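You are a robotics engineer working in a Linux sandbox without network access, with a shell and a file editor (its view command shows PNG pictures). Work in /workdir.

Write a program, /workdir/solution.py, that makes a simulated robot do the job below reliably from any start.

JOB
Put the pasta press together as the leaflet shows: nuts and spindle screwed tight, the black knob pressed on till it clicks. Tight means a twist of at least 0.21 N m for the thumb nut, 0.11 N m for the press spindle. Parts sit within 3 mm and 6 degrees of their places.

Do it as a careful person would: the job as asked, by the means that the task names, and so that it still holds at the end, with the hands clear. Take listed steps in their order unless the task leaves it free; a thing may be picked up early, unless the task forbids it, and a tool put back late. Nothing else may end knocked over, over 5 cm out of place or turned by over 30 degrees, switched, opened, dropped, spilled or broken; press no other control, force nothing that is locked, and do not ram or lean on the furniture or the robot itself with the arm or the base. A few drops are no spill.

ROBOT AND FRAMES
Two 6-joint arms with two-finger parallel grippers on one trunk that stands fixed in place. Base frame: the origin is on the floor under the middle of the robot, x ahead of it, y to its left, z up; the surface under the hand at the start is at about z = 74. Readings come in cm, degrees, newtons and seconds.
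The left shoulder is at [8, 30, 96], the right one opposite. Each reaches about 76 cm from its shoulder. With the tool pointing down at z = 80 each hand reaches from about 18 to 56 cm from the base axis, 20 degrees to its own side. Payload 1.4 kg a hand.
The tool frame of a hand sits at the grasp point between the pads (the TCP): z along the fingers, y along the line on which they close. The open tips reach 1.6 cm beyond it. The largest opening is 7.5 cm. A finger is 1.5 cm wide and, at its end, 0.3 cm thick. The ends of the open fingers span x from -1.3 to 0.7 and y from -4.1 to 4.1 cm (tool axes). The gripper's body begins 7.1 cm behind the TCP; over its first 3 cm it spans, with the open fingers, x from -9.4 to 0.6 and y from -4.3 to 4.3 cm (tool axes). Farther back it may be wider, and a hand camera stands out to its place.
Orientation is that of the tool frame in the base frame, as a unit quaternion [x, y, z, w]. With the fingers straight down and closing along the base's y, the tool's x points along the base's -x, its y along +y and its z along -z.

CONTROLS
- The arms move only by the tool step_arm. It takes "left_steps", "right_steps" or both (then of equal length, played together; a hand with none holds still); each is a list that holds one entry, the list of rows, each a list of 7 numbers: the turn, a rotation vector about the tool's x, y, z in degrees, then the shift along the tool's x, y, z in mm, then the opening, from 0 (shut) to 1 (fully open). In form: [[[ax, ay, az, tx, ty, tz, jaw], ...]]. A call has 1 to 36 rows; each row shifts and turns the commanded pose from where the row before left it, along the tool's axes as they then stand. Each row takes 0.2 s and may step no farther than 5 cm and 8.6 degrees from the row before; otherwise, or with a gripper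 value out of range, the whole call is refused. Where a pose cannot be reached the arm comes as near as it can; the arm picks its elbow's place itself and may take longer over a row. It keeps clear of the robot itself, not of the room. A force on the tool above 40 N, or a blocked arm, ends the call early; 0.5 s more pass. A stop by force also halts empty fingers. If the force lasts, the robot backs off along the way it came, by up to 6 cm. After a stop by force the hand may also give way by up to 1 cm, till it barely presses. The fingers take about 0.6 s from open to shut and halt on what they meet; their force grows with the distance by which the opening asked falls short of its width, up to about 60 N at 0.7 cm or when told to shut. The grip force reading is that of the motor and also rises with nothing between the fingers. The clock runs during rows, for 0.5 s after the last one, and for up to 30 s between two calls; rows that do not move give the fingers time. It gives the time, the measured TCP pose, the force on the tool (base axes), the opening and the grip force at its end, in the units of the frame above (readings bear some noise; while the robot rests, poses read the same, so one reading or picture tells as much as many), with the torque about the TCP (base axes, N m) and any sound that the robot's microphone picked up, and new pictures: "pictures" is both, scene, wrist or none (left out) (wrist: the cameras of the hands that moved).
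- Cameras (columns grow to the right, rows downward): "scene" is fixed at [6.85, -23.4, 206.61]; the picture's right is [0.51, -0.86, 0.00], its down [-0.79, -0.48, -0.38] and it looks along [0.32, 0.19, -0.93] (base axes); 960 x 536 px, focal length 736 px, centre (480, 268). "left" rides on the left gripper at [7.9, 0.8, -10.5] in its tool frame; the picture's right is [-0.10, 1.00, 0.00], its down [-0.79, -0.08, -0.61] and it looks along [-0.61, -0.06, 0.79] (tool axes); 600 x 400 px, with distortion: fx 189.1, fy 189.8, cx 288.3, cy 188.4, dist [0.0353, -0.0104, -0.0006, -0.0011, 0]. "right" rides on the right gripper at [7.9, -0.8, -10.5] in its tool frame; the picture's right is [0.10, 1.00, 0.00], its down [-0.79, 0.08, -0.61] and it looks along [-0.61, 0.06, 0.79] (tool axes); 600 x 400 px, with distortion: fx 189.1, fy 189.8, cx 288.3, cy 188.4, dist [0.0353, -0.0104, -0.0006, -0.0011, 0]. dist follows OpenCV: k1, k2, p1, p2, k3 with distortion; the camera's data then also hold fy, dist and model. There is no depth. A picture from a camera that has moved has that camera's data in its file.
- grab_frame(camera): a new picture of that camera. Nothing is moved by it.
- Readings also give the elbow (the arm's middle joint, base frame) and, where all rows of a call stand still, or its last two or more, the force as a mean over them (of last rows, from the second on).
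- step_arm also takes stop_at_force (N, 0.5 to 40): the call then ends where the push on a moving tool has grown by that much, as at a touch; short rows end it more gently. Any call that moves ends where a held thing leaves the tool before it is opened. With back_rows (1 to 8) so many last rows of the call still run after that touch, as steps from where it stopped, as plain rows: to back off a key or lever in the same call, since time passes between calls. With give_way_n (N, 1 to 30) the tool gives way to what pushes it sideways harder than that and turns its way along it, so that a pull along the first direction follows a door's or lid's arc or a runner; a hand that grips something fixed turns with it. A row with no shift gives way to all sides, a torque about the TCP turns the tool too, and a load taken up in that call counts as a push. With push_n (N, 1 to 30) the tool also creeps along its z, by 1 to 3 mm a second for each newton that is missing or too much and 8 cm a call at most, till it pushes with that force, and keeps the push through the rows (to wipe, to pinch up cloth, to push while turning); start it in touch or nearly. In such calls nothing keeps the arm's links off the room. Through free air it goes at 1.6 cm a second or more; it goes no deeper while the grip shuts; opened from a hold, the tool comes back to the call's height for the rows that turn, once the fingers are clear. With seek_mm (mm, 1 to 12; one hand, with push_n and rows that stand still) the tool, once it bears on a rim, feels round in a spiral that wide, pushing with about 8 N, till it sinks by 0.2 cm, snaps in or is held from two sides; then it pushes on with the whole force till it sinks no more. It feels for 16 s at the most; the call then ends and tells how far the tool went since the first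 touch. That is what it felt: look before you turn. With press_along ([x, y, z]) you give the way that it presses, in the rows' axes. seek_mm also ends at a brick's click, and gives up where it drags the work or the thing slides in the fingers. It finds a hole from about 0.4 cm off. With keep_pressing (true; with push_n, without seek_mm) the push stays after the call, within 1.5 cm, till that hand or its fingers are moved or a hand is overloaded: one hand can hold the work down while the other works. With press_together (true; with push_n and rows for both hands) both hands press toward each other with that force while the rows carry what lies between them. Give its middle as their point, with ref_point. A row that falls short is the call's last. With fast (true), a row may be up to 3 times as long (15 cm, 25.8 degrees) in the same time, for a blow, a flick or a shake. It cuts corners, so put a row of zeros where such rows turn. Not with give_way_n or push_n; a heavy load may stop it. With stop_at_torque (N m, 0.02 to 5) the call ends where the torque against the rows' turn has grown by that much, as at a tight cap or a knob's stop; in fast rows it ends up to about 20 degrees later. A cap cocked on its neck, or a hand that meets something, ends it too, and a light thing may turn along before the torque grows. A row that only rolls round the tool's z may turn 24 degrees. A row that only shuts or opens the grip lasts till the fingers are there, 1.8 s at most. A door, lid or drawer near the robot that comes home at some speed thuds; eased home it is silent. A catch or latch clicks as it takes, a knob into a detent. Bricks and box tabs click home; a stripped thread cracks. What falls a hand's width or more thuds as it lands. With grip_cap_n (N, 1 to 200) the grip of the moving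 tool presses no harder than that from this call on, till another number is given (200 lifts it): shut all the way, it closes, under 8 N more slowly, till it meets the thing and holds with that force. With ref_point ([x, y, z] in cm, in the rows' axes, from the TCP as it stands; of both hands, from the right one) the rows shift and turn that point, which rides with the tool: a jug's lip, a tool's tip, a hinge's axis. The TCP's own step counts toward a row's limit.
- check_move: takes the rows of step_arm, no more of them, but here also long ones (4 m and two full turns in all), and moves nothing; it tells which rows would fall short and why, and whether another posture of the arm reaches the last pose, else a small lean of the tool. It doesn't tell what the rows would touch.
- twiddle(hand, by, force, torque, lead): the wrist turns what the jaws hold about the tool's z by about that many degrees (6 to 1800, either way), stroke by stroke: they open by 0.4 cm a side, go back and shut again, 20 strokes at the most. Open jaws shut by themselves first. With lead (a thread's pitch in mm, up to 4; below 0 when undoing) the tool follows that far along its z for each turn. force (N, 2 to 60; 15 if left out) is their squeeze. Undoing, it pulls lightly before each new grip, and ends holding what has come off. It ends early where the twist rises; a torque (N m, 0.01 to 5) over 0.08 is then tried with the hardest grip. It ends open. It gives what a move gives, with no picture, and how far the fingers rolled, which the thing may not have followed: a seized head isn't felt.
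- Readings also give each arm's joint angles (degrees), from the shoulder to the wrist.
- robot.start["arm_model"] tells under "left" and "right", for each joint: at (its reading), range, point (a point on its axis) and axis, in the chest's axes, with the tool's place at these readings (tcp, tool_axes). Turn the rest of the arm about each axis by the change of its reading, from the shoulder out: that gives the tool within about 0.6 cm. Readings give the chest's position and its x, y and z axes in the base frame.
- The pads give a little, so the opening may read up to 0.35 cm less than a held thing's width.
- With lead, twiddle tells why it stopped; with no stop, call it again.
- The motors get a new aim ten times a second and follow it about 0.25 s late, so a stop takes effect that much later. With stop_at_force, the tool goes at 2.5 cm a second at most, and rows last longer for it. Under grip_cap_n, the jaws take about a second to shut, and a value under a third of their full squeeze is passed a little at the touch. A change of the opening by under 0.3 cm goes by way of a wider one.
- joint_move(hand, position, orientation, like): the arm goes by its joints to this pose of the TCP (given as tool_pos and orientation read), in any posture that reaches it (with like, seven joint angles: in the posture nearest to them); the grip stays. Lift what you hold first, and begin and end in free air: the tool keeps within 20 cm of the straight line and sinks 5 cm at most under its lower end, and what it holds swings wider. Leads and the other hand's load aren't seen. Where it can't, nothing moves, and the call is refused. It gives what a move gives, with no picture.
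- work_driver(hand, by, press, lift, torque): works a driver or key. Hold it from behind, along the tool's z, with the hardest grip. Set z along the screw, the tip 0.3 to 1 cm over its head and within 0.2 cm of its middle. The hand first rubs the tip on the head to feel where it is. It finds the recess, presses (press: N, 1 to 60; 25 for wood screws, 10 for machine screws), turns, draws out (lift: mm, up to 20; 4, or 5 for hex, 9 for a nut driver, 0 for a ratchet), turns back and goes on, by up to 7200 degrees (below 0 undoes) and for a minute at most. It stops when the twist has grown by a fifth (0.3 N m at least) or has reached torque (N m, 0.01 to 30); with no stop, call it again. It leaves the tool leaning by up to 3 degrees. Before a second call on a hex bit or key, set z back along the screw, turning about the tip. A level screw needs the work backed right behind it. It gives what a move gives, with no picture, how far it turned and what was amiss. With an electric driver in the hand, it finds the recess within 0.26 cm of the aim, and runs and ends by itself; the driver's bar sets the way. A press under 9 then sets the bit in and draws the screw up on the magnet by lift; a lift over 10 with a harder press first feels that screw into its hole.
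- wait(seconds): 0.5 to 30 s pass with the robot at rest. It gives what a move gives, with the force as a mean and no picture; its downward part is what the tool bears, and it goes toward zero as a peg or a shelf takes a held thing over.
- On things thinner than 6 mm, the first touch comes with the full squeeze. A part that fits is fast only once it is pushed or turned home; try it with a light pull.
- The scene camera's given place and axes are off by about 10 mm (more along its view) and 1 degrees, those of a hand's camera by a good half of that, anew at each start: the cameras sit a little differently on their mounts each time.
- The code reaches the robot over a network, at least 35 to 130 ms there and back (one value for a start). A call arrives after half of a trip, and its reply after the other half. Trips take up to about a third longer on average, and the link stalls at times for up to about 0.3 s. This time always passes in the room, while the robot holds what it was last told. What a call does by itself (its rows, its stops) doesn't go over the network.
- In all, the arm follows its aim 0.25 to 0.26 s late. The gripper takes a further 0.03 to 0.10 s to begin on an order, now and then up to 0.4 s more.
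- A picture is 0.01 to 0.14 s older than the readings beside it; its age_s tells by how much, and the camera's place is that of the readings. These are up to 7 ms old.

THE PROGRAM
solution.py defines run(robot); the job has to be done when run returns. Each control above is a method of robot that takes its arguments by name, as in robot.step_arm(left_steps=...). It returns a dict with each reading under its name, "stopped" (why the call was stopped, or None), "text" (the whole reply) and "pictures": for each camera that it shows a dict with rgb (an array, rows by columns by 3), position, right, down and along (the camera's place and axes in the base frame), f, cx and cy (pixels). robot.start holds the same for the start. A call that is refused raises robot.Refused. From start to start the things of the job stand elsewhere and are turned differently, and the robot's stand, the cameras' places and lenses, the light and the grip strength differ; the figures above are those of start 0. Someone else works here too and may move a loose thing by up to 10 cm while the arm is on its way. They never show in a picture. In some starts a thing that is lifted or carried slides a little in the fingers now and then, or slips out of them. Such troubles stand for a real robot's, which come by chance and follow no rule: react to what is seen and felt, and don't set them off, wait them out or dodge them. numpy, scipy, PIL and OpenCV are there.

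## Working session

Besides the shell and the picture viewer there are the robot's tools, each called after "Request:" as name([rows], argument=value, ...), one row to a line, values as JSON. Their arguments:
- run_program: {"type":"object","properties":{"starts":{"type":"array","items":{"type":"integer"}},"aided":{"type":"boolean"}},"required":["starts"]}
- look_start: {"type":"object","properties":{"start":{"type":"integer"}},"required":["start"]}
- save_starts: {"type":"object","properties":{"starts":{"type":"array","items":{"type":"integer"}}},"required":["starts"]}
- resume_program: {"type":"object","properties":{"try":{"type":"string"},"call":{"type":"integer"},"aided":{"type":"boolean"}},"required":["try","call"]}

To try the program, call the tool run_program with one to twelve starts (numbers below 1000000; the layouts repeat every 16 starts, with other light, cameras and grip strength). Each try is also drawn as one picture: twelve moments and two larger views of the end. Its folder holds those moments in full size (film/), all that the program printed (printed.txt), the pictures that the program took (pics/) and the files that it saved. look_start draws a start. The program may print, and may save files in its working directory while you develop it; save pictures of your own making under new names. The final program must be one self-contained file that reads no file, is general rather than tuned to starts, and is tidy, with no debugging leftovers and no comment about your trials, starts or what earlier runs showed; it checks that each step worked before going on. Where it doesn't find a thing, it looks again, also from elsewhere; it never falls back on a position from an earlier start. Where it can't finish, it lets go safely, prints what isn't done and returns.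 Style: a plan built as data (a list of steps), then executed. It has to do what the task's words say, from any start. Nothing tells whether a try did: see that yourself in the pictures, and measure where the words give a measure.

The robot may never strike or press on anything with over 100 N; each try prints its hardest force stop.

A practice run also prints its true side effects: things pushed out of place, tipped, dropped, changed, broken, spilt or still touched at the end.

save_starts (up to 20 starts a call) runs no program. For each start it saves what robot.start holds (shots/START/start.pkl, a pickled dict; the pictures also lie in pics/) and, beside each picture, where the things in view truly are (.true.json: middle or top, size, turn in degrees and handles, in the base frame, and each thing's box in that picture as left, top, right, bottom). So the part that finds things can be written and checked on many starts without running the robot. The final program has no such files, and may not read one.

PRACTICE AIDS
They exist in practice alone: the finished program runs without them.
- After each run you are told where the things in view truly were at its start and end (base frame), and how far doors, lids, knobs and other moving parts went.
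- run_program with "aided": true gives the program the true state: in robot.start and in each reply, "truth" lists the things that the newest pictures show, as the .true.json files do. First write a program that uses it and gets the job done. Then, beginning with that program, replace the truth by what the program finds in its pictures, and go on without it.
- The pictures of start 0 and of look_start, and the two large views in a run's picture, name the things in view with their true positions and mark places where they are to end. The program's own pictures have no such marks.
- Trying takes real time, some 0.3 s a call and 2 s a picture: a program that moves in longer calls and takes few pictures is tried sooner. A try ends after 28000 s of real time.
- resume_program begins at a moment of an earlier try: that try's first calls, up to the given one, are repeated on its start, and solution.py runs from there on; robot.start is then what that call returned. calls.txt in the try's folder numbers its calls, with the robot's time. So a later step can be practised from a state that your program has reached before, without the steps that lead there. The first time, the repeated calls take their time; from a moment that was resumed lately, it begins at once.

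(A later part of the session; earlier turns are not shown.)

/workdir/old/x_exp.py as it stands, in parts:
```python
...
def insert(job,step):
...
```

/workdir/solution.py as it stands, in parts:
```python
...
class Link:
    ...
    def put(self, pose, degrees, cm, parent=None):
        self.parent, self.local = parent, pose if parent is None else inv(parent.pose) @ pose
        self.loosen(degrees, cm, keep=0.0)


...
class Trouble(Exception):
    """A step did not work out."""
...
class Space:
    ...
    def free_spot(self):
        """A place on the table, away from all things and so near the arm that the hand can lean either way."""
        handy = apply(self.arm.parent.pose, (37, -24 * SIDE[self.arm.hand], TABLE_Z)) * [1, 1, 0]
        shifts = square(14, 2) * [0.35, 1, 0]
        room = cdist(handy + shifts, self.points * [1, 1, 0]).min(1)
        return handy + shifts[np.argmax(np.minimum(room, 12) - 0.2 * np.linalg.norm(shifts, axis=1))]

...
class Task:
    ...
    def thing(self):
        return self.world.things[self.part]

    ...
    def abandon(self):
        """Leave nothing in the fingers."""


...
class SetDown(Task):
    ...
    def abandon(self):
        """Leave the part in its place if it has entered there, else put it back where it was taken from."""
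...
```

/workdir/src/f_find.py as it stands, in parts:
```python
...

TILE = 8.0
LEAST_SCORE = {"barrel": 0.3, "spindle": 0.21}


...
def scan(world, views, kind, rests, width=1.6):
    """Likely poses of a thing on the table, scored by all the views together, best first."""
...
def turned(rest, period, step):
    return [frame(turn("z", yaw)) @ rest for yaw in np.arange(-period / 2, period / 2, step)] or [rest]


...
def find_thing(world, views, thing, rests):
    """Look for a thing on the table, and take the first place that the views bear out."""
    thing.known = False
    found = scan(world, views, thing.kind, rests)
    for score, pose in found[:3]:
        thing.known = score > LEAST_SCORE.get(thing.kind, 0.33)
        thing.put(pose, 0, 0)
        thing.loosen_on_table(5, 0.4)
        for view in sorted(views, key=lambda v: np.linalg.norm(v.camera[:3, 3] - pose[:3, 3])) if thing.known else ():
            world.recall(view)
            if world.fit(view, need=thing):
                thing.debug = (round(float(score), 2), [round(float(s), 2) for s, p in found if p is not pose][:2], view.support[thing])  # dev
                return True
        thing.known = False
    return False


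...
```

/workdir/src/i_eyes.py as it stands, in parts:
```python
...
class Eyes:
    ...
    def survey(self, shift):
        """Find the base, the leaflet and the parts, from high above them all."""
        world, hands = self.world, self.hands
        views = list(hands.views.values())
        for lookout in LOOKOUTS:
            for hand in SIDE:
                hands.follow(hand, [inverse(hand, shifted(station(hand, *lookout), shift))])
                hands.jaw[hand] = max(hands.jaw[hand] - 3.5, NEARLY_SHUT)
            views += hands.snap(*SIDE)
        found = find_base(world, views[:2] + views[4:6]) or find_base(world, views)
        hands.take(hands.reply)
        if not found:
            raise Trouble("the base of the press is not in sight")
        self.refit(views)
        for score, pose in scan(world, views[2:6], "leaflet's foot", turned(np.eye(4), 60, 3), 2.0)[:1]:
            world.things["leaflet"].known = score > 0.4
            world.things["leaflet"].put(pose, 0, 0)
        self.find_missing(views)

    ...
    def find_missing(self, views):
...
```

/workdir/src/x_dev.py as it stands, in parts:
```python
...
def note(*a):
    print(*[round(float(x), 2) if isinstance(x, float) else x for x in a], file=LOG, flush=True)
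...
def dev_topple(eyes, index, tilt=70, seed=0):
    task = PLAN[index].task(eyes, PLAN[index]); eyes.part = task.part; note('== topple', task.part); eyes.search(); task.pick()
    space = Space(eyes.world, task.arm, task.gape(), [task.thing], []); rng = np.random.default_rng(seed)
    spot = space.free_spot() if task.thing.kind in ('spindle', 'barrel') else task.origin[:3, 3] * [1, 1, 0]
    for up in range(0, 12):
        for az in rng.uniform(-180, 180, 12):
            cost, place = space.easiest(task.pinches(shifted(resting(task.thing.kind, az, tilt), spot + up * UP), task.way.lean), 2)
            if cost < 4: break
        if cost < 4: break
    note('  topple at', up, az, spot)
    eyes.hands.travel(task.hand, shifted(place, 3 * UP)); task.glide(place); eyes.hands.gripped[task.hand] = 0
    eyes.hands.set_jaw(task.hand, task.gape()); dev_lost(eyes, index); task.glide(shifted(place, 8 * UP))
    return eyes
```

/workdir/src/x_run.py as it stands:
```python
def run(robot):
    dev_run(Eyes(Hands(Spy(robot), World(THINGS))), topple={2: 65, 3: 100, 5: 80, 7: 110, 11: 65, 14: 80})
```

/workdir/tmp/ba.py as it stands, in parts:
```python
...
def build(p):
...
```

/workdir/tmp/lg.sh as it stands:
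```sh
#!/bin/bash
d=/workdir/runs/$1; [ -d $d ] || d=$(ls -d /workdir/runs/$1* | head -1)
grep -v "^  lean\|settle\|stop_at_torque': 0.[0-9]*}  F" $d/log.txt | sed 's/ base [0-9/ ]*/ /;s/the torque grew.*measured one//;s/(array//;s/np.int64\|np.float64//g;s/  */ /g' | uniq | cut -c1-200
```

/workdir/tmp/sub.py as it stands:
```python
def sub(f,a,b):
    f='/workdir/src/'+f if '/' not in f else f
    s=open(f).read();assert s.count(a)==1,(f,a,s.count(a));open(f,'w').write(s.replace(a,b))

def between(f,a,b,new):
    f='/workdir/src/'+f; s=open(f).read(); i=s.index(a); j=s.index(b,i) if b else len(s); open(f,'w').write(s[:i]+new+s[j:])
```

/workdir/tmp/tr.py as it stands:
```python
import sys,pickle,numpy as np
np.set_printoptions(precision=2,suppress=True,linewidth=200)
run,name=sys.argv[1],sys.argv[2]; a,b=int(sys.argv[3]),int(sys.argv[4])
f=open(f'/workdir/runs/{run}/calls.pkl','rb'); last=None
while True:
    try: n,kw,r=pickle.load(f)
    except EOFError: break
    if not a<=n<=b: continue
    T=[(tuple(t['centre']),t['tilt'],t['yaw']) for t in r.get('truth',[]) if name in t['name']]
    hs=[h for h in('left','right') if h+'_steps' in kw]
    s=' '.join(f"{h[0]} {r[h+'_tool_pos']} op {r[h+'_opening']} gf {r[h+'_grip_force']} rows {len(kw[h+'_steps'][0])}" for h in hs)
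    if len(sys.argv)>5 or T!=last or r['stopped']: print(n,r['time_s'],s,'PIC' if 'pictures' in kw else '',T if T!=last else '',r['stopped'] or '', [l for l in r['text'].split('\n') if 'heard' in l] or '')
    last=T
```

```bash
cd /workdir; grep -h "  find .* True" runs/029*/log.txt runs/028*/log.txt | sed 's/\[[^(]*(/ /;s/,/ /g;s/\[//' | awk '{k=$2; if(!(k in m)||$4<m[k])m[k]=$4; if($5+0>x[k]&&k!="nut")x[k]=$5+0} END{for(k in m)print k,m[k],x[k]}'; cat > tmp/ed.py <<'E'
import sys; sys.path.insert(0,'tmp')
from sub import sub, between
sub('f_find.py','''TILE = 8.0
LEAST_SCORE = {"barrel": 0.3, "spindle": 0.21}
''','''TILE, LEAST_SCORE = 8.0, 0.33
''')
sub('f_find.py','LEAST_SCORE.get(thing.kind, 0.33)','LEAST_SCORE')
between('i_eyes.py','''        for score, pose in scan(world, views[2:6]''','''        self.find_missing(views)''','''        found = scan(world, views[2:], "leaflet's foot", turned(np.eye(4), 60, 3), 2.0)
        if not found or found[0][0] < 0.22:
            raise Trouble("the leaflet is not in sight")
        world.things["leaflet"].known = True
        world.things["leaflet"].put(found[0][1], 0, 0)
''')
sub('x_dev.py','''    for up in range(0, 12):
''','''    for up in range(0, 24):
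        if up == 12: spot = space.free_spot()
        up %= 12
''')
sub('x_dev.py','''    note('  topple at', up, az, spot)
''','''    note('  topple at', up, az, spot)
    if place is None: task.abandon(); return eyes
''')
E
python tmp/ed.py; cat > tmp/dev.sh <<'E'
#!/bin/bash
cd /workdir; python build.py src/x_dev.py src/x_run.py; sed -i "s/print(f\"Trouble in the step '{words}': {trouble}.\")/pass/" solution.py; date
E
chmod +x tmp/dev.sh; tmp/dev.sh; tmp/lg.sh 031_start3 | sed -n '/== 3 /,/== 4/p' | tail -n +7 | cut -c1-150
```

```text
spindle 0.25 0.2
barrel 0.43 0.24
yoke 0.37 0.31
nut 0.54 
wheel 0.57 0.18
die 0.51 0.32
piston 0.63 0.48
knob 0.37 0.17
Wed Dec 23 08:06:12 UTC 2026
 examined True [-14.58 17.74 2.7 ] [ 0.05 0.91 -0.41] (0.4, [0.2, 0.2], ((90), (118)))
 #137 look piston [-14.58 17.74 2.7 ] [ 2.9 52.3] 90/118 true [-14.5 19.6 -1.9] 116 -20.0
 grip 25.73 left 75 86.84 0.0 True [ 0.63 -0. -0.78] [-0.97 0. -0.26]
 #141 look piston [-14.62 17.79 2.7 ] [ 3.5 52.2] 65/89 true [-14.5 19.6 -1.9] 116 -20.0
 #143 look piston [-14.66 17.79 2.7 ] [ 4. 52.2] 72/101 true [-14.5 19.6 -1.9] 116 -20.0
 #145 look piston [-14.68 17.8 2.7 ] [ 4.3 52.2] 84/123 true [-14.5 19.6 -1.9] 116 -20.0
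 #147 look piston [-14.69 17.79 2.7 ] [ 4.5 52.1] 81/119 true [-14.5 19.6 -1.9] 116 -20.0
 pick error [-0.26 0.27 -0.18 -0.67 1.99 1.87]
 #151 look piston [-15.19 17.82 5.36] [ 3.9 50.2] 98/102 true [-15. 19.5 1. ] 116 -19.0
 #155 look piston [ 0.01 0.04 15.73] [-1.3 -0.3] 1/23 34/63 true [-0.1 0. 15.6] 2 -59.0
 #159 look piston [-0.01 0.29 14.44] [-0.2 -0.4] 5/18 50/67 true [ 0. 0.2 14.4] 1 -58.0
 #162 look piston [ 0.01 -0.04 14.71] [-0. -0.4] 10/28 43/67 true [ 0. -0.1 14.6] 0 -59.0
 enter [ 0.1 0. 13.92] [-1.8, 1.6, 2.3]
 enter [-0.05 0.09 13.22] [-0.4, -1.0, 0.9]
 #165 look piston [-0.07 0.06 13.18] [-0.1 -0.2] 7/27 29/38 true [-0.1 0. 13.1] 0 -59.0
 enter [-0.07 0.06 13.18] [0.2, 0.6, 0.6]
 #167 look piston [-0.11 0.01 10.91] [0.2 0.3] 0/13 5/12 true [-0.1 0. 10.9] 1 -59.0
 #174 look piston [-0. 0. 7.] [ 0. -0.] 0/0 0/43 true [-0.1 -0.1 7. ] 0 -59.0
 disc 1.3819611 1.258368
SAVED s4 call 174 t 457.3
== 4 slide the yoke over the posts
```

Request:
run_program(starts=[1,2,12,5], aided=true)

```text
start 1: the program ran to its end; ended at 1867 s after 813 calls; force stops 0; side effects: none; picture: runs/032_start1/film.png
truly, at the start (base frame, cm): pasta die middle [34.7, -0.3, 75.0], turned -82.0 degrees; press barrel middle [39.7, 27.7, 78.2], turned -124.0 degrees; press piston middle [48.6, 21.4, 76.1], turned -98.0 degrees; press yoke middle [35.7, -13.5, 75.1], turned -71.0 degrees; hand wheel middle [43.4, -27.5, 75.1], turned -89.0 degrees; thumb nut middle [41.1, 8.5, 74.8], turned -125.0 degrees; thumb nut middle [51.6, -19.6, 74.8], turned -77.0 degrees; spindle knob middle [47.6, 7.3, 75.0], turned -81.0 degrees
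truly, at the end (base frame, cm): press barrel middle [50.1, -5.0, 83.9], turned -85.0 degrees; press piston middle [50.1, -5.1, 83.1], turned -83.0 degrees; press yoke middle [50.1, -5.0, 89.3], turned -90.0 degrees; hand wheel middle [43.4, -27.5, 75.1], turned -89.0 degrees; thumb nut middle [50.0, 0.2, 90.8], turned 113.0 degrees; thumb nut middle [50.0, -10.2, 90.8], turned -140.0 degrees; press spindle middle [29.3, -9.6, 75.4], turned 88.0 degrees; spindle knob middle [47.6, 7.3, 75.0], turned -81.0 degrees
FAILED set the spindle in the yoke

start 2: the program ran to its end; ended at 670 s after 264 calls; force stops 0; side effects: none; picture: runs/032_start2/film.png
truly, at the start (base frame, cm): pasta die middle [33.2, 1.4, 75.0], turned -78.0 degrees; press barrel middle [39.7, 27.3, 78.2], turned -90.0 degrees; press piston middle [47.0, 21.2, 76.1], turned -108.0 degrees; press yoke middle [40.5, -18.4, 75.1], turned -72.0 degrees; hand wheel middle [63.5, -19.1, 75.1], turned -102.0 degrees; thumb nut middle [61.3, 6.2, 74.8], turned -121.0 degrees; thumb nut middle [50.5, -23.2, 74.8], turned -83.0 degrees; spindle knob middle [43.3, 10.2, 75.0], turned -113.0 degrees
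truly, at the end (base frame, cm): pasta die middle [49.9, -5.0, 80.0], turned -31.0 degrees; press barrel middle [50.0, -5.0, 83.9], turned 107.0 degrees; press piston middle [46.0, 20.2, 75.9], turned 163.0 degrees; press yoke middle [40.5, -18.4, 75.1], turned -72.0 degrees; hand wheel middle [63.5, -19.1, 75.1], turned -102.0 degrees; thumb nut middle [61.3, 6.2, 74.8], turned -121.0 degrees; thumb nut middle [50.5, -23.2, 74.8], turned -83.0 degrees; press spindle middle [48.5, -38.0, 80.3], turned -90.0 degrees; spindle knob middle [43.3, 10.2, 75.0], turned -113.0 degrees
FAILED put the piston in the barrel

start 12: the program ran to its end; ended at 3716 s after 1518 calls; force stops 1, the hardest at 40 N; side effects: none; picture: runs/032_start12/film.png
truly, at the start (base frame, cm): pasta die middle [48.4, 9.1, 75.0], turned -66.0 degrees; press barrel middle [64.7, 15.6, 78.2], turned -129.0 degrees; press piston middle [42.7, 18.5, 76.1], turned -99.0 degrees; press yoke middle [43.6, -23.4, 75.1], turned -73.0 degrees; hand wheel middle [57.8, -28.4, 75.1], turned -98.0 degrees; thumb nut middle [56.1, 9.1, 74.8], turned -87.0 degrees; thumb nut middle [55.4, -18.7, 74.8], turned -74.0 degrees; press spindle middle [48.5, -38.0, 80.3], turned -90.0 degrees; spindle knob middle [57.5, 14.9, 75.0], turned -64.0 degrees
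truly, at the end (base frame, cm): press barrel middle [50.0, -5.0, 83.9], turned 90.0 degrees; press piston middle [49.9, -5.0, 83.1], turned -82.0 degrees; press yoke middle [50.0, -5.1, 89.3], turned -90.0 degrees; hand wheel middle [50.1, -5.1, 94.2], turned -58.0 degrees; thumb nut middle [50.0, 0.2, 90.8], turned 35.0 degrees; thumb nut middle [50.0, -10.2, 90.8], turned 22.0 degrees; press spindle middle [50.0, -5.1, 90.9], turned 2.0 degrees; spindle knob middle [50.0, -5.1, 96.5], turned -28.0 degrees
done

start 5: the program ran to its end; ended at 2440 s after 981 calls; force stops 0; side effects: none; picture: runs/032_start5/film.png
truly, at the start (base frame, cm): pasta die middle [45.5, 8.4, 75.0], turned -99.0 degrees; press barrel middle [58.1, 26.1, 78.2], turned -92.0 degrees; press piston middle [48.3, 19.0, 76.1], turned -100.0 degrees; press yoke middle [37.1, -16.2, 75.1], turned -87.0 degrees; hand wheel middle [58.1, -29.9, 75.1], turned -92.0 degrees; thumb nut middle [53.9, 10.8, 74.8], turned -85.0 degrees; thumb nut middle [47.0, -20.7, 74.8], turned -72.0 degrees; press spindle middle [48.5, -38.0, 80.3], turned -90.0 degrees; spindle knob middle [59.6, 17.7, 75.0], turned -94.0 degrees; leaflet middle [76.9, -10.2, 87.3], turned -85.0 degrees
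truly, at the end (base frame, cm): press barrel middle [49.9, -4.9, 83.9], turned -83.0 degrees; press yoke middle [50.0, -5.0, 89.3], turned -91.0 degrees; hand wheel middle [50.0, -5.0, 94.2], turned -28.0 degrees; thumb nut middle [50.0, 0.2, 90.8], turned -107.0 degrees; thumb nut middle [50.0, -10.2, 90.8], turned -103.0 degrees; press spindle middle [50.0, -5.0, 90.9], turned -87.0 degrees; spindle knob middle [55.1, 15.0, 75.1], turned -101.0 degrees
FAILED press the knob on
```

```bash
cd /workdir; for s in 1 2 12 5; do echo "--- $s"; tmp/lg.sh 032_start$s | sed -n '/== topple barrel/,$p' | grep -E "TROUBLE|find|examined|SLID|grip .* [56789][05] " | sed 's/ (([0-9]*), ([0-9]*)))//' | cut -c1-110 | head -40; done
```

```text
--- 1
 grip 3.39 left 55 -55.0 0.0 True [-0.82 -0. -0.57] [-0.82 0. -0.57]
 find barrel True [-14.43 23.66 2.79] [-0.25 0.97 0. ] (0.62, [0.62, 0.4],
 examined True [-14.59 23.66 2.79] [-0.25 0.97 0. ] (0.48, [0.48],
 grip 3.77 left 60 -255.65 0.0 True [ 0.5 -0. -0.87] [-0.87 0. -0.5 ]
 find piston True [-1.63 25.88 2.7 ] [-0.41 0.82 -0.41] (0.68, [0.4, 0.36],
 examined True [-1.56 25.79 2.7 ] [-0.41 0.82 -0.41] (0.43, [0.25, 0.2],
 grip 27.04 left 75 -243.27 0.0 True [ 0.63 0. -0.78] [-0.97 0. -0.26]
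 find nut True [-12.41 13.86 1.48] [0.27 0.96 0. ] (0.75, [0.2, 0.06],
 examined True [-12.62 13.85 1.5 ] [0.23 0.97 0. ] (0.54, [],
 grip 3.77 left 60 76.47 -24.3 True [ 0.5 -0. -0.87] [-0.87 0. -0.5 ]
 find spindle True [-11.76 -9.89 1.4 ] [-0.99 0.13 0. ] (0.54, [0.48, 0.36],
 examined True [-11.9 -9.9 1.4] [-0.99 0.13 0. ] (0.41, [0.39, 0.27],
TROUBLE the spindle is not seen where it was
 find spindle True [-15.15 -4.72 1.4 ] [-1. 0.04 0. ] (0.59, [0.5, 0.35],
 examined True [-15.22 -4.74 1.4 ] [-1. 0.04 0. ] (0.46, [0.3, 0.28],
 grip 4.43 left 55 -182.13 -38.74 True [ 0.57 0. -0.82] [-0.82 0. -0.57]
TROUBLE the left hand was stopped on its way: a pose was out of reach
 grip 4.45 left 55 -182.13 -38.74 True [ 0.57 0. -0.82] [-0.82 0. -0.57]
TROUBLE the left hand was stopped on its way: a pose was out of reach
 grip 4.45 left 55 -182.13 -38.74 True [ 0.57 0. -0.82] [-0.82 0. -0.57]
TROUBLE the left hand was stopped on its way: a pose was out of reach
 grip 4.45 left 55 -182.13 -38.74 True [ 0.57 0. -0.82] [-0.82 0. -0.57]
TROUBLE the left hand was stopped on its way: a pose was out of reach
 grip 4.45 left 55 -182.13 -38.74 True [ 0.57 0. -0.82] [-0.82 0. -0.57]
TROUBLE the left hand was stopped on its way: a pose was out of reach
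 grip 4.45 left 55 -182.13 -38.74 True [ 0.57 0. -0.82] [-0.82 0. -0.57]
TROUBLE the left hand was stopped on its way: a pose was out of reach
 grip 4.45 left 55 -182.13 -38.74 True [ 0.57 0. -0.82] [-0.82 0. -0.57]
TROUBLE the left hand was stopped on its way: a pose was out of reach
 grip 4.45 left 55 -182.13 -38.74 True [ 0.57 0. -0.82] [-0.82 0. -0.57]
TROUBLE the left hand was stopped on its way: a pose was out of reach
 grip 4.45 left 55 -182.13 -38.74 True [ 0.57 0. -0.82] [-0.82 0. -0.57]
TROUBLE the left hand was stopped on its way: a pose was out of reach
--- 2
 grip 3.38 left 55 50.0 0.0 True [-0.82 0. -0.57] [-0.82 0. -0.57]
 find barrel True [-19.18 23.88 2.79] [ 0.69 0.73 -0. ] (0.62, [0.61, 0.51],
 examined True [-13.36 29.93 2.79] [-0.68 -0.73 0. ] (0.58, [0.57, 0.28],
 grip 3.74 left 60 -133.19 0.0 True [ 0.5 0. -0.87] [-0.87 0. -0.5 ]
 find piston True [-3.44 27.12 2.7 ] [-0.26 -0.88 -0.41] (0.65, [0.36, 0.36],
 examined True [-3.4 27.2 2.7] [-0.26 -0.87 -0.41] (0.54, [0.36, 0.26],
 grip 25.29 left 75 -106.86 0.0 True [ 0.63 0. -0.78] [-0.97 0. -0.26]
TROUBLE the left hand was stopped on its way: stopped in row 21 (left hand): the arm was blocked; the commande
 grip 25.29 left 75 -106.86 0.0 True [ 0.63 0. -0.78] [-0.97 0. -0.26]
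TROUBLE the fingers missed the piston
 grip 25.29 left 75 -106.12 0.0 True [ 0.63 -0. -0.78] [-0.97 0. -0.26]
TROUBLE the fingers missed the piston
 grip 25.29 left 75 -106.31 0.0 True [ 0.63 -0. -0.78] [-0.97 0. -0.26]
TROUBLE the fingers missed the piston
 grip 25.28 left 75 -106.26 0.0 True [ 0.63 -0. -0.78] [-0.97 0. -0.26]
TROUBLE the fingers missed the piston
 grip 25.28 left 75 -106.4 0.0 True [ 0.63 -0. -0.78] [-0.97 0. -0.26]
TROUBLE the fingers missed the piston
 grip 25.28 left 75 -106.47 0.0 True [ 0.63 -0. -0.78] [-0.97 0. -0.26]
TROUBLE the fingers missed the piston
 grip 25.28 left 75 -106.5 0.0 True [ 0.63 -0. -0.78] [-0.97 0. -0.26]
TROUBLE the fingers missed the piston
 grip 25.28 left 75 -106.54 0.0 True [ 0.63 -0. -0.78] [-0.97 0. -0.26]
TROUBLE the fingers missed the piston
 grip 25.28 left 75 -106.67 0.0 True [ 0.63 0. -0.78] [-0.97 0. -0.26]
TROUBLE the fingers missed the piston
--- 12
 grip 3.02 left 55 -14.99 0.0 True [-0.82 0. -0.57] [-0.82 0. -0.57]
 find barrel True [-16.02 27.74 2.79] [-0.27 0.96 0. ] (0.59, [0.58, 0.35],
 examined True [-18.25 35.88 2.79] [ 0.26 -0.97 0. ] (0.49, [0.49, 0.29],
 grip 3.75 left 70 -75.2 0.0 True [ 0.34 0.17 -0.93] [-0.94 0. -0.34]
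 find piston True [-7.29 24.06 2.7 ] [-0.74 -0.54 -0.41] (0.46, [0.36, 0.34],
 examined True [-7.45 24.14 2.7 ] [-0.74 -0.54 -0.41] (0.47, [0.25, 0.24],
 grip 10.45 left 85 -143.8 0.0 True [ 0.48 0. -0.87] [-1. 0. -0.09]
TROUBLE the piston sticks on its way down
TROUBLE the piston sticks on its way down
TROUBLE the piston sticks on its way down
TROUBLE the piston sticks on its way down
TROUBLE the piston sticks on its way down
TROUBLE the piston sticks on its way down
TROUBLE the piston sticks on its way down
 grip 5.12 left 50 -73.11 -90.0 True [-0.77 0. -0.64] [-0.77 0. -0.64]
 find nut True [ 9.17 13.8 1.48] [-0.11 0.99 0. ] (0.63, [],
 examined False [ 8.11 15.52 1.48] [ 0.91 -0.41 0. ] (0.63, [],
TROUBLE the left nut is nowhere in sight
 find nut True [ 8.95 15.67 1.48] [ 0.13 -0.99 0. ] (0.65, [0.65, 0.21],
 examined False [ 8.46 15.78 1.48] [ 0.67 -0.74 0. ] (0.65, [0.65, 0.21],
TROUBLE the left nut is nowhere in sight
 find nut True [ 9.18 13.77 1.48] [-0.11 0.99 0. ] (0.67, [],
 examined False [ 8.46 15.77 1.48] [ 0.67 -0.74 0. ] (0.67, [],
TROUBLE the left nut is nowhere in sight
 find nut True [ 9. 15.67 1.48] [ 0.11 -0.99 0. ] (0.63, [0.61, 0.34],
 examined False [ 8.89 15.61 1.48] [ 0.31 -0.95 0. ] (0.63, [0.61, 0.34],
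TROUBLE the left nut is nowhere in sight
 find nut True [ 8.97 15.67 1.48] [ 0.14 -0.99 0. ] (0.67, [0.21],
 examined False [ 8.88 13.6 1.48] [0.31 0.95 0. ] (0.67, [0.21],
TROUBLE the left nut is nowhere in sight
 find nut True [ 9.21 13.81 1.48] [-0.13 0.99 0. ] (0.66, [0.3],
 examined False [ 8.06 15.51 1.48] [ 0.91 -0.41 0. ] (0.66, [0.3],
TROUBLE the left nut is nowhere in sight
 find nut True [ 9.19 13.8 1.48] [-0.12 0.99 0. ] (0.69, [0.15],
 examined False [ 8.05 15.52 1.48] [ 0.91 -0.41 0. ] (0.69, [0.15],
TROUBLE the left nut is nowhere in sight
 find nut True [ 9.19 13.81 1.48] [-0.12 0.99 0. ] (0.63, [],
 examined True [ 9.28 13.86 1.42] [-0.14 0.99 -0.01] (0.35, [0.23, 0.16],
 grip 4.96 left 55 -261.8 -24.05 True [ 0.59 -0. -0.81] [-0.82 0. -0.57]
 find nut True [-10.92 -13.37 1.48] [-0.45 -0.89 0. ] (0.8, [0.53, 0.15],
--- 5
 grip 3.02 left 55 -4.99 0.0 True [-0.82 -0. -0.57] [-0.82 0. -0.57]
 find barrel True [-17.1 26.56 2.79] [0.54 0.84 0. ] (0.58, [0.56, 0.33],
 examined True [-12.66 33.74 2.79] [-0.54 -0.84 0. ] (0.56, [0.55, 0.31],
 grip 3.69 left 60 -122.62 0.0 True [ 0.5 -0. -0.87] [-0.87 0. -0.5 ]
 find piston True [-2.31 23.45 2.7 ] [-0.03 0.91 -0.41] (0.79, [0.39, 0.38],
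 examined True [-2.3 23.4 2.7] [-0.04 0.91 -0.41] (0.44, [0.25, 0.23],
 grip 24.4 left 75 -267.49 0.0 True [ 0.63 -0. -0.78] [-0.97 0. -0.26]
 find nut True [9.11 8.74 0. ] [0. 0. 1.] (0.72, [0.07],
 find spindle True [ -8.69 -21.3 1.4 ] [-0.9 0.43 0. ] (0.54, [0.45, 0.38],
 examined True [ -8.21 -20.96 1.4 ] [-0.92 0.38 0. ] (0.49, [0.37, 0.0],
 examined True [-14.57 -13.86 1.4 ] [ 0.36 -0.93 0. ] (0.4, [0.38, 0.29],
TROUBLE the spindle lay so that it had to be turned first
 grip 3.55 right 70 -68.63 29.57 True [ 0.34 -0. -0.94] [-0.94 0. -0.34]
 find knob True [ 4.99 19.97 0. ] [0. 0. 1.] (0.51, [0.39, 0.05],
 examined True [ 5.05 19.92 0.12] [0. 0.19 0.98] (0.34, [0.3],
 SLID 0.38 0.58
 SLID 0.52 0.76
 SLID 0.56 0.85
TROUBLE the knob does not go in
TROUBLE the left hand has no clear way
```

```bash
cd /workdir; grep -m1 "out of reach" runs/032_start1/log.txt | cut -c1-330; grep "out of reach" runs/032_start1/log.txt | tail -1| cut -c1-330; echo; tmp/lg.sh 032_start2 | sed -n '/== 3 /,$p' | tail -n +9 | head -12 | cut -c1-220; echo; tmp/lg.sh 032_start12 | sed -n '/== 7 /,$p' | grep -E "==|TROUBLE|find|examined|SLID|grip|force" | sed 's/ (([0-9]*), ([0-9]*)))//' | cut -c1-150; grep -n "force" runs/032_start12/log.txt | cut -c1-250; tmp/lg.sh 032_start12 | sed -n '/== 3 /,/TROUBLE/p' | tail -12 | cut -c1-140; tmp/lg.sh 032_start5 | sed -n '/== 14 /,$p' | head -32 | cut -c1-140;
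```

```text
  #804 {} left hand out of reach, approached as far as the arm can: row 31 (row 31: the arm would meet the robot's body; short by 1.9 cm and 6.0 degrees) F [0.2, 2.7, 0.9] M [0.0, 0.03, 0.0] op 4.81
TROUBLE the left hand was stopped on its way: a pose was out of reach

 grip 25.29 left 75 -106.86 0.0 True [ 0.63 0. -0.78] [-0.97 0. -0.26]
 #150 {} the left forearm leant on something, up to 14 N|stopped in row 21 (left hand): the arm was blocked; the commanded pose is now the measured one F [-0.6, 1.2, 0.0] M [0.0, 0.02, 0.0] op 4.17
TROUBLE the left hand was stopped on its way: stopped in row 21 (left hand): the arm was blocked; the commanded pose is now the measured one
 grip 25.29 left 75 -106.86 0.0 True [ 0.63 0. -0.78] [-0.97 0. -0.26]
 #152 {} the left forearm leant on something, up to 13 N F [-2.1, 1.1, 3.3] M [0.04, 0.09, -0.01] op 4.17
 #153 look piston [-3.42 27.17 2.7 ] [-14.8 -50.2] 66/83 true [-4. 25.2 -1.1] 116 163.0
 #154 {} the left forearm leant on something, up to 26 N F [-3.3, 4.0, 4.1] M [0.07, 0.18, -0.02] op 4.17
 #155 look piston [-3.42 27.12 2.7 ] [-14.4 -50.3] 65/82 true [-4. 25.2 -1.1] 116 163.0
 #156 {} the left forearm leant on something, up to 44 N|hardest press of base, trunk or arm so far: 44 N|stopped in row 15 (left hand): the arm was blocked (forearm on something outside); the command
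 #157 look piston [-3.44 27.15 2.7 ] [-14.5 -50.3] 70/84 true [-4. 25.2 -1.1] 116 163.0
 #158 {} the left forearm leant on something, up to 43 N|hardest press of base, trunk or arm so far: 44 N|stopped in row 31 (left hand): the arm was blocked (forearm on something outside); the command
 #159 look piston [-3.44 27.15 2.7 ] [-14.5 -50.3] 72/84 true [-4. 25.2 -1.1] 116 163.0

== 7 set the right nut on its post
 find nut True [-10.92 -13.37 1.48] [-0.45 -0.89 0. ] (0.8, [0.53, 0.15],
 examined True [-11.86 -14.88 1.55] [0.35 0.94 0. ] (0.48, [0.1, 0.06],
 grip 4.23 right 75 69.6 24.42 True [ 0.25 -0.17 -0.95] [-0.97 0. -0.26]
TROUBLE the fingers missed the right nut
 grip 4.27 right 80 68.15 4.43 True [ 0.15 -0.17 -0.97] [-0.98 0. -0.17]
TROUBLE the nut is not seen where it was
 find nut True [-12.07 -15.57 1.6 ] [ 0. -0. -1.] (0.75, [0.16],
 examined True [-12.32 -15.77 -0.04] [0.04 0.02 1. ] (0.56, [0.25],
 grip 2.5 right 25 15.01 34.42 True [-0.38 -0. -0.92] [-0.42 0. -0.91]
 #775 {} stopped in row 1 (right hand): the force on the tool passed its limit at 40 N (the readings are from after the stop); the commanded pose is n
== 8 tighten the right nut
TROUBLE the right nut does not come to its seat
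== 9 tighten the left nut
== 10 try the right nut again
== topple spindle
 grip 2.06 right 35 -9.97 29.98 True [-0.57 -0. -0.82] [-0.57 0. -0.82]
== 11 set the spindle in the yoke
 find spindle True [-17.73 -17.84 1.4 ] [ 0.89 -0.46 0. ] (0.52, [0.46, 0.38],
 examined False [-18.36 -18.57 1.4 ] [ 0.91 -0.41 0. ] (0.52, [0.46, 0.38],
TROUBLE the spindle is nowhere in sight
 find spindle True [-18.26 -18.73 1.4 ] [ 0.93 -0.36 0. ] (0.54, [0.46, 0.39],
 examined False [-18.41 -18.55 1.4 ] [ 0.91 -0.41 0. ] (0.54, [0.46, 0.39],
TROUBLE the spindle is nowhere in sight
 find spindle True [-18.14 -19.27 1.4 ] [ 0.94 -0.33 -0. ] (0.52, [0.47, 0.35],
 examined False [ -6.33 -23.04 1.4 ] [-0.91 0.41 0. ] (0.52, [0.47, 0.35],
TROUBLE the spindle is nowhere in sight
 find spindle True [-17.88 -17.96 1.4 ] [ 0.9 -0.45 0. ] (0.53, [0.46, 0.37],
 examined False [ 8.14 28.98 1.4 ] [-0.1 -0.99 0. ] (0.53, [0.46, 0.37],
TROUBLE the spindle is nowhere in sight
 find spindle True [-17.81 -17.82 1.4 ] [ 0.9 -0.43 0. ] (0.53, [0.47, 0.46],
 examined False [-18.32 -18.52 1.4 ] [ 0.91 -0.41 0. ] (0.53, [0.47, 0.46],
TROUBLE the spindle is nowhere in sight
 find spindle True [-18.35 -19.02 1.4 ] [ 0.94 -0.35 0. ] (0.54, [0.46, 0.36],
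 examined False [ -6.38 -23.01 1.4 ] [-0.91 0.41 0. ] (0.54, [0.46, 0.36],
TROUBLE the spindle is nowhere in sight
 find spindle True [-18.32 -18.51 1.4 ] [ 0.91 -0.41 -0. ] (0.53, [0.46, 0.34],
 examined True [ -6.09 -23.48 1.4 ] [-0.91 0.41 0. ] (0.34, [0.4, 0.28],
 grip 11.02 right -90 -24.25 -249.53 False [ 0. 0. -1.] [ 0. 0. -1.]
 examined True [-10.79 -26.14 1.4 ] [-0.32 0.95 0. ] (0.46, [0.37, 0.27],
TROUBLE the spindle lay so that it had to be turned first
 grip 3.36 right 60 -251.16 29.73 True [ 0.5 0. -0.87] [-0.87 0. -0.5 ]
TROUBLE the spindle is not seen where it was
 find spindle True [-11.51 -26.18 1.4 ] [-0.28 0.96 0. ] (0.54, [0.49, 0.36],
 examined True [-10.79 -26.11 1.4 ] [-0.33 0.94 0. ] (0.44, [0.4, 0.31],
 grip 3.36 right 60 -250.89 29.68 True [ 0.5 0. -0.87] [-0.87 0. -0.5 ]
== 12 tighten the spindle
== 13 put the wheel on the spindle
 grip 2.64 right 40 1.9 64.83 True [-0.64 -0. -0.77] [-0.64 0. -0.77]
== topple knob
 grip 3.68 left 45 -14.95 -58.6 True [-0.71 -0. -0.71] [-0.71 0. -0.71]
== 14 press the knob on
 find knob True [ 7.7 21.15 1.09] [0.3 0.95 0. ] (0.53, [0.28, 0.08],
 examined True [ 7.9 22.25 2.07] [ 0.02 -0. -1. ] (0.46, [0.39],
 grip 12.37 left -135 -15.0 -111.8 False [-0.72 0. -0.69] [ 0.57 0. -0.82]
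 examined True [-12.76 26.98 1.02] [ 0.39 0.92 -0.01] (0.36, [0.29],
TROUBLE the knob lay so that it had to be turned first
 grip 4.73 left 60 67.2 -18.6 True [ 0.51 -0. -0.86] [-0.87 0. -0.5 ]
== 15 take the hands away
487:  #775 {} stopped in row 1 (right hand): the force on the tool passed its limit at 40 N (the readings are from after the stop); the commanded pose is now the measured one F [-1.1, 1.1, 0.8] M [-0.09, -0.02, -0.01] op 3.13
 #182 look piston [ 0.13 0.04 15.27] [-0.4 -0.1] 4/63 43/46 true [ 0.1 0. 15.2] 1 -82.0
 #183 look piston [ 0.14 0.06 15.3 ] [-0.5 -0.3] 7/66 41/45 true [ 0.1 0. 15.2] 1 -82.0
 #186 look piston [ 0.23 0.14 14.67] [-0.5 0.2] 6/66 49/50 true [ 0.2 0.1 14.5] 1 -83.0
 #189 look piston [ 0.01 -0. 14.59] [0.2 0.1] 7/67 51/52 true [ 0. 0. 14.5] 1 -83.0
 enter [-0.01 0. 13.4 ] [-0.5, 0.2, 0.1]
 #191 look piston [-0.01 -0.01 13.4 ] [0.2 0.2] 7/58 21/23 true [ 0. 0. 13.3] 1 -83.0
 enter [-0.01 -0.01 13.4 ] [0.2, 0.1, 0.1]
 #193 look piston [ 0.05 -0.1 11.15] [-0.3 0.6] 0/0 0/1 true [ 0. -0.1 11. ] 2 -83.0
 #196 look piston [ 0.03 -0.07 11.15] [-0.5 0.6] 0/0 0/1 true [ 0. -0.1 11.1] 2 -83.0
 #199 look piston [ 0.02 -0.05 11.15] [-0.5 0.4] 0/0 0/1 true [ 0. 0. 11.1] 1 -83.0
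 #202 look piston [ 0.02 0. 11.13] [-0.5 -0.3] 0/0 0/1 true [ 0. 0. 11.1] 1 -82.0
TROUBLE the piston sticks on its way down
== 14 press the knob on
 #886 look knob [ 9.82 23.61 3.36] [-37.1 -42.2] 0/0 0/0 true [ 5. 20. -0.4] 88 -91.0
 #889 look knob [ 9.82 23.61 3.36] [-37.1 -42.2] 0/0 0/0 true [ 5. 20. -0.4] 88 -91.0
 #892 look knob [ 9.82 23.61 3.36] [-37.1 -42.2] 0/0 0/0 true [ 5. 20. -0.4] 88 -91.0
 find knob True [ 4.99 19.97 0. ] [0. 0. 1.] (0.51, [0.39, 0.05], ((22), (22)))
 #895 look knob [ 4.98 19.98 0. ] [0. 0.] 0/0 true [ 5. 20. -0.4] 88 -91.0
 #897 look knob [ 5.25 20.39 0. ] [0. 0.] 0/0 true [ 5. 20. -0.4] 88 -91.0
 among [((0.0), (0.75)), ((2.1), (0.51))]
 examined True [ 5.05 19.92 0.12] [0. 0.19 0.98] (0.34, [0.3], ((34), (52)))
 #897 look knob [ 5.05 19.92 0.12] [ 0.3 10.7] 53/71 true [ 5. 20. -0.4] 88 -91.0
 grip 4.0 left 40 -15.23 -28.27 True [-0.66 -0.18 -0.72] [-0.64 0. -0.77]
 #900 look knob [ 5.03 19.84 0.11] [ 0.1 11.9] 41/55 true [ 5. 20. -0.4] 88 -91.0
 #902 look knob [ 5.02 19.84 0.12] [-0.5 12.4] 31/52 true [ 5. 20. -0.4] 88 -91.0
 #904 look knob [ 5.05 19.85 0.11] [-0.4 12.4] 43/53 true [ 5. 20. -0.4] 88 -91.0
 #906 look knob [ 5.06 19.84 0.1 ] [-0.4 12.5] 36/52 true [ 5. 20. -0.4] 88 -91.0
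 pick error [-0.72 0.24 -0. -0.2 1.43 -1. ]
 #910 look knob [ 5.07 20.04 2.43] [-0.3 12.4] 21/36 true [ 5.1 20.2 1.8] 90 -104.0
 #914 look knob [-0.11 0.21 23.11] [1.1 0.7] 17/30 11/20 true [ 0.1 0.2 22.5] 94 -129.0
 SLID 0.38 0.58
 #918 look knob [ 0.34 -0.09 22.2 ] [ 7.7 -5.2] 19/33 4/21 true [ 0.2 0. 22. ] 94 -128.0
 #922 look knob [ 0.04 0.09 22.87] [ 0.8 -0.3] 19/32 0/22 true [-0.3 0.3 22.6] 85 -103.0
 #924 look knob [ 0.08 0.03 22.95] [0.7 0.2] 21/33 2/24 true [-0.3 0.3 22.7] 84 -100.0
 enter [ 0.24 -0.09 22.34] [2.8, -2.0, 2.2]
 enter [ 0.28 -0.17 22.17] [-0.5, 0.5, 3.1]
 #930 look knob [-0.06 0.25 22.2 ] [ 0.8 -0.7] 17/31 1/20 true [-0.4 0.5 21.9] 83 -97.0
 enter [-0.06 0.25 22.2 ] [-0.5, -0.4, 4.3]
 #932 look knob [-0.12 0.26 23.76] [ 2.2 -0.6] 20/34 3/24 true [-0.4 0.4 23.5] 83 -98.0
 #933 look knob [-0.38 0.41 23.85] [ 3.2 -0.8] 22/30 7/22 true [-0.4 0.4 23.5] 83 -97.0
 #937 look knob [ 0.08 0.11 22.9 ] [-0.7 0.4] 23/33 8/22 true [ 0. 0.1 22.5] 79 -88.0
 #940 look knob [ 0.03 0.03 22.79] [-0.7 0.7] 14/25 8/21 true [ 0. 0. 22.4] 80 -89.0
 enter [ 0.05 -0.02 22.29] [-1.8, 0.9, 2.5]
 enter [ 0.08 -0.04 22.29] [-0.2, -0.6, 3.1]
```

```bash
cd /workdir; tmp/lg.sh 032_start12 | sed -n '/#76[0-9] look/,/== 9/p' | cut -c1-150 | awk '/stroke/{n++; if(n>4&&n<26)next} /look/{m++; if(m>11)next} {print}'; for s in 1 5; do tmp/lg.sh 032_start$s | sed -n '/== 6 /,/== topple spindle/p' | grep -E "stroke|==|resettle|LOOSE" | awk '/==/{print p; print; n=0; next} {p=++n" "$0} END{print p}' | cut -c1-150; done; grep -c resettle runs/032*/log.txt runs/029*/log.txt | cut -d/ -f2,3 | tr '\n' ' '
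```

```text
 #760 look nut [-12.07 -15.55 1.6 ] [ 0. -0.] 0/0 true [-12.1 -15.6 0. ] 0 79.0
 #763 look nut [-12.18 -15.67 0. ] [0. 0.] 0/0 true [-12.1 -15.6 0. ] 0 79.0
 among [((0.0), (0.7)), ((1.6), (0.68))]
 examined True [-12.32 -15.77 -0.04] [0.04 0.02 1. ] (0.56, [0.25], ((81), (86)))
 #763 look nut [-12.32 -15.77 -0.04] [2.3 0.9] 52/74 true [-12.1 -15.6 0. ] 0 79.0
 grip 2.5 right 25 15.01 34.42 True [-0.38 -0. -0.92] [-0.42 0. -0.91]
 #767 look nut [-12.13 -15.7 -0.05] [0.3 0.2] 64/67 true [-12.1 -15.6 0. ] 0 79.0
 #769 look nut [-12.11 -15.68 -0.04] [ 0.2 -0. ] 74/76 true [-12.1 -15.6 0. ] 0 79.0
 #771 look nut [-12.1 -15.68 -0.03] [0.2 0.1] 68/68 true [-12.1 -15.6 0. ] 0 79.0
 #773 look nut [-12.11 -15.68 -0.02] [0.3 0.1] 68/69 true [-12.1 -15.6 0. ] 0 79.0
 pick error [ 0.39 2.05 -0.44 10.91 -2.98 -0.59]
 #775 {} stopped in row 1 (right hand): the force on the tool passed its limit at 40 N (the readings are from after the stop); the commanded pose is n
 #777 look nut [-12.07 -15.71 2.75] [-1. -0.5] 49/49 true [-12.3 -15.7 2.9] 0 79.0
 #781 look nut [-0.27 -5.23 19.26] [-0.4 0.2] 46/46 11/20 true [-0.3 -5.2 19.2] 1 98.0
 #785 look nut [ 0.04 -5.39 17.91] [0.1 0. ] 46/47 18/24 true [ 0. -5.4 17.8] 1 98.0
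 #788 look nut [-0.03 -5.2 18.18] [ 0.1 -0. ] 47/47 15/23 true [-0.1 -5.2 18.1] 1 98.0
 enter [-0. -5.25 17.03] [1.8, 0.4, 0.1]
 enter [-0.02 -5.2 17.03] [2.0, 0.2, 0.4]
 among [((16.7), (0.92)), ((17.3), (0.87)), ((17.9), (0.17)), ((16.8), (0.92))]
 seen True [ 0.02 -5.2 16.78] [-0.4 0.01]
SAVED s8 call 796 t 1979.5
== 8 tighten the right nut
 sweep 39.43 -35.57
 stroke 2114 0.07 B0.06
 stroke 2039 0.08 B0.11
 stroke 1963 0.07 B0.03
 stroke 1888 0.08 B0.09
 stroke 226 0.06 B0.08
 stroke 149 0.06 B0.05
 stroke 74 0.06 B0.04 S0.12
 stroke -2 0.06 S0.09 S0.08 S0.14
 #994 {'stop_at_torque': 0.45} stopped in row 25 (right hand): F [0.0, 0.8, 0.0] M [0.11, -0.02, -0.04] op 2.88
 stroke -75 0.06 S-0.04 N0.38 N0.41 N0.28 N0.20 N0.21 N0.22 N0.23 N0.22 N0.29 N0.34 N0.25 N0.54 N0.42 N0.33
TROUBLE the right nut does not come to its seat
 sweep 34.52 -35.48
 #1022 {'stop_at_torque': 0.45} stopped in row 4 (right hand): F [-0.1, 0.3, 0.4] M [0.07, 0.0, 0.13] op 2.81
 stroke -76 0.06 S0.13 N1.00 N0.82
SAVED s9 call 1029 t 2415.2
== 9 tighten the left nut

== 6 run the left nut down
27  stroke 35 0.07 S0.05 S0.09
== topple right nut
27  stroke 35 0.07 S0.05 S0.09
== 7 set the right nut on its post
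27  stroke 35 0.07 S0.05 S0.09
== 8 tighten the right nut
30  stroke -60 0.06 S0.35 S0.81 N0.89
== 9 tighten the left nut
1  stroke 9 0.07 S-0.03 N0.42 N0.58 N0.65
== 10 try the right nut again
1  stroke -64 0.06 S0.09 N0.65 N0.55
== topple spindle
1  stroke -64 0.06 S0.09 N0.65 N0.55

== 6 run the left nut down
18  stroke 21 0.07 B0.07 S0.03 S0.02
== topple right nut
18  stroke 21 0.07 B0.07 S0.03 S0.02
== 7 set the right nut on its post
18  stroke 21 0.07 B0.07 S0.03 S0.02
== 8 tighten the right nut
19  stroke -11 0.06 S0.00 N0.47 N0.38 N0.41 N0.61
== 9 tighten the left nut
1  stroke -15 0.07 S0.15 N0.51 N0.78
== 10 try the right nut again
1  stroke -15 0.06 S-0.01 N0.63 N0.58
== topple spindle
1  stroke -15 0.06 S-0.01 N0.63 N0.58
032_start1/log.txt:19 032_start12/log.txt:33 032_start2/log.txt:26 032_start5/log.txt:30 029_start48/log.txt:25 029_start49/log.txt:19 029_start50/log.txt:14 029_start51/log.txt:25 029_start52/log.txt:20 029_start53/log.txt:22 029_start54/log.txt:8 029_start55/log.txt:27 029_start57/log.txt:17 029_start60/log.txt:17 029_start61/log.txt:19 029_start63/log.txt:17 
```

```bash
cd /workdir; for r in runs/029* runs/032_start{1,5,12}; do echo $(basename $r) $(grep sweep $r/log.txt | awk '{printf "%d ", $2-$3+0.5}') "|" $(grep -E "stroke.*N|^== (9|10|12)" $r/log.txt | sed 's/^== .*/|/; s/stroke \([-0-9]*\) [^N]*/(\1) /; s/N0\?//g'); done; python tmp/tr.py 032_start12 xx 764 777 all; grep -A1 "#77[0-3] look" runs/032_start12/log.txt | grep -v look
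```

```text
029_start48 110 120 120 120 120 | (-43) .82 | (-13) .66 | (-60) .84 .83 | (-13) .61
029_start49 120 120 120 120 120 | (-13) .46 .46 | (-9) .45 .47 | (-18) .51 .59 | (-10) .60
029_start50 120 120 120 120 120 | (-48) .83 | (-10) .53 .62 | (-65) .28 .23 .08 .06 .30 .72 1.13 | (-9) .64
029_start51 120 120 120 120 120 | (-43) .80 | (-5) .42 .52 .67 | (-64) .79 .71 | (-5) .48
029_start52 100 120 110 120 120 | (-44) .71 | (3) .42 .70 .56 | (-67) .42 .28 -0.49 .20 .42 .54 .69 | (-9) .67
029_start53 120 120 120 120 120 | (-62) .30 .28 .14 .14 .47 | (-1) .59 .71 | (-65) .73 .83 | (-7) .70 (-10) .58
029_start54 |
029_start55 110 120 110 120 120 | (-42) .76 | (-8) .35 .36 .26 .26 .14 -0.01 .34 .48 .60 | (-62) .26 .13 .07 -0.01 .38 .37 .56 .64 | (-11) .55
029_start57 120 120 120 120 120 | (-43) .77 | (-15) .50 | (-60) .65 .69 | (-12) .56
029_start60 120 120 120 120 120 | (-12) .40 .45 .52 | (-8) .36 .35 .53 .48 | (-17) .51 .69 | (-14) .74 .79
029_start61 120 120 120 120 110 | (-45) .67 | (-6) .39 .48 .64 | (-70) .47 .40 .48 | (-3) .68 .54
029_start63 115 120 120 120 120 | (-18) .40 .45 .51 | (-1) .39 .52 .52 | (-38) .30 .25 .04 .23 .41 .63 .68 | (-8) .66
032_start1 80 75 120 75 | (-60) .89 | (9) .42 .58 .65 | (-64) .65 .55
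032_start5 120 120 120 120 120 | (-11) .47 .38 .41 .61 | (-15) .51 .78 | (-15) .63 .58 | (-8) .52
032_start12 120 75 70 120 120 120 | (-75) .38 .41 .28 .20 .21 .22 .23 .22 .29 .34 .25 .54 .42 .33 (-76) 1.00 .82 | (5) .45 .65 .49 | (-78) 1.21 .92 | (1) .45
764 1916.8 r [32.33, -15.98, 76.69] op 5.0 gf 0.0 rows 3  []  
765 1918.8 r [36.62, -21.4, 78.75] op 5.0 gf 0.1 rows 7    
766 1920.0 r [36.83, -21.29, 77.99] op 5.0 gf 0.1 rows 3    
767 1920.8 r [36.84, -21.28, 78.0] op 5.0 gf 0.0 rows 1 PIC   
768 1922.5 r [36.92, -21.24, 76.28] op 5.0 gf 0.1 rows 3    
769 1923.3 r [36.91, -21.24, 76.28] op 5.0 gf 0.1 rows 1 PIC   
770 1925.0 r [36.78, -21.22, 75.43] op 5.0 gf 0.0 rows 3    
771 1925.8 r [36.77, -21.22, 75.43] op 5.0 gf 0.1 rows 1 PIC   
772 1931.0 r [36.78, -21.2, 75.44] op 5.0 gf 0.0 rows 21    
773 1931.8 r [36.78, -21.2, 75.45] op 5.0 gf 0.1 rows 1 PIC   
774 1937.0 r [36.79, -21.17, 75.45] op 4.97 gf 0.0 rows 21    
775 1938.0 r [36.71, -20.95, 75.48] op 3.13 gf 10.7 rows 2   stopped in row 1 (right hand): the force on the tool passed its limit at 40 N (the readings are from after the stop); the commanded pose is now the measured one 
776 1939.8 r [36.83, -21.02, 78.41] op 2.7 gf 60.0 rows 6    
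777 1940.6 r [36.81, -21.0, 78.43] op 2.7 gf 60.2 rows 1 PIC   
  resettle [-0.92 -0.6  -0.42]
--
  resettle [-0.91 -0.59 -0.41]
```

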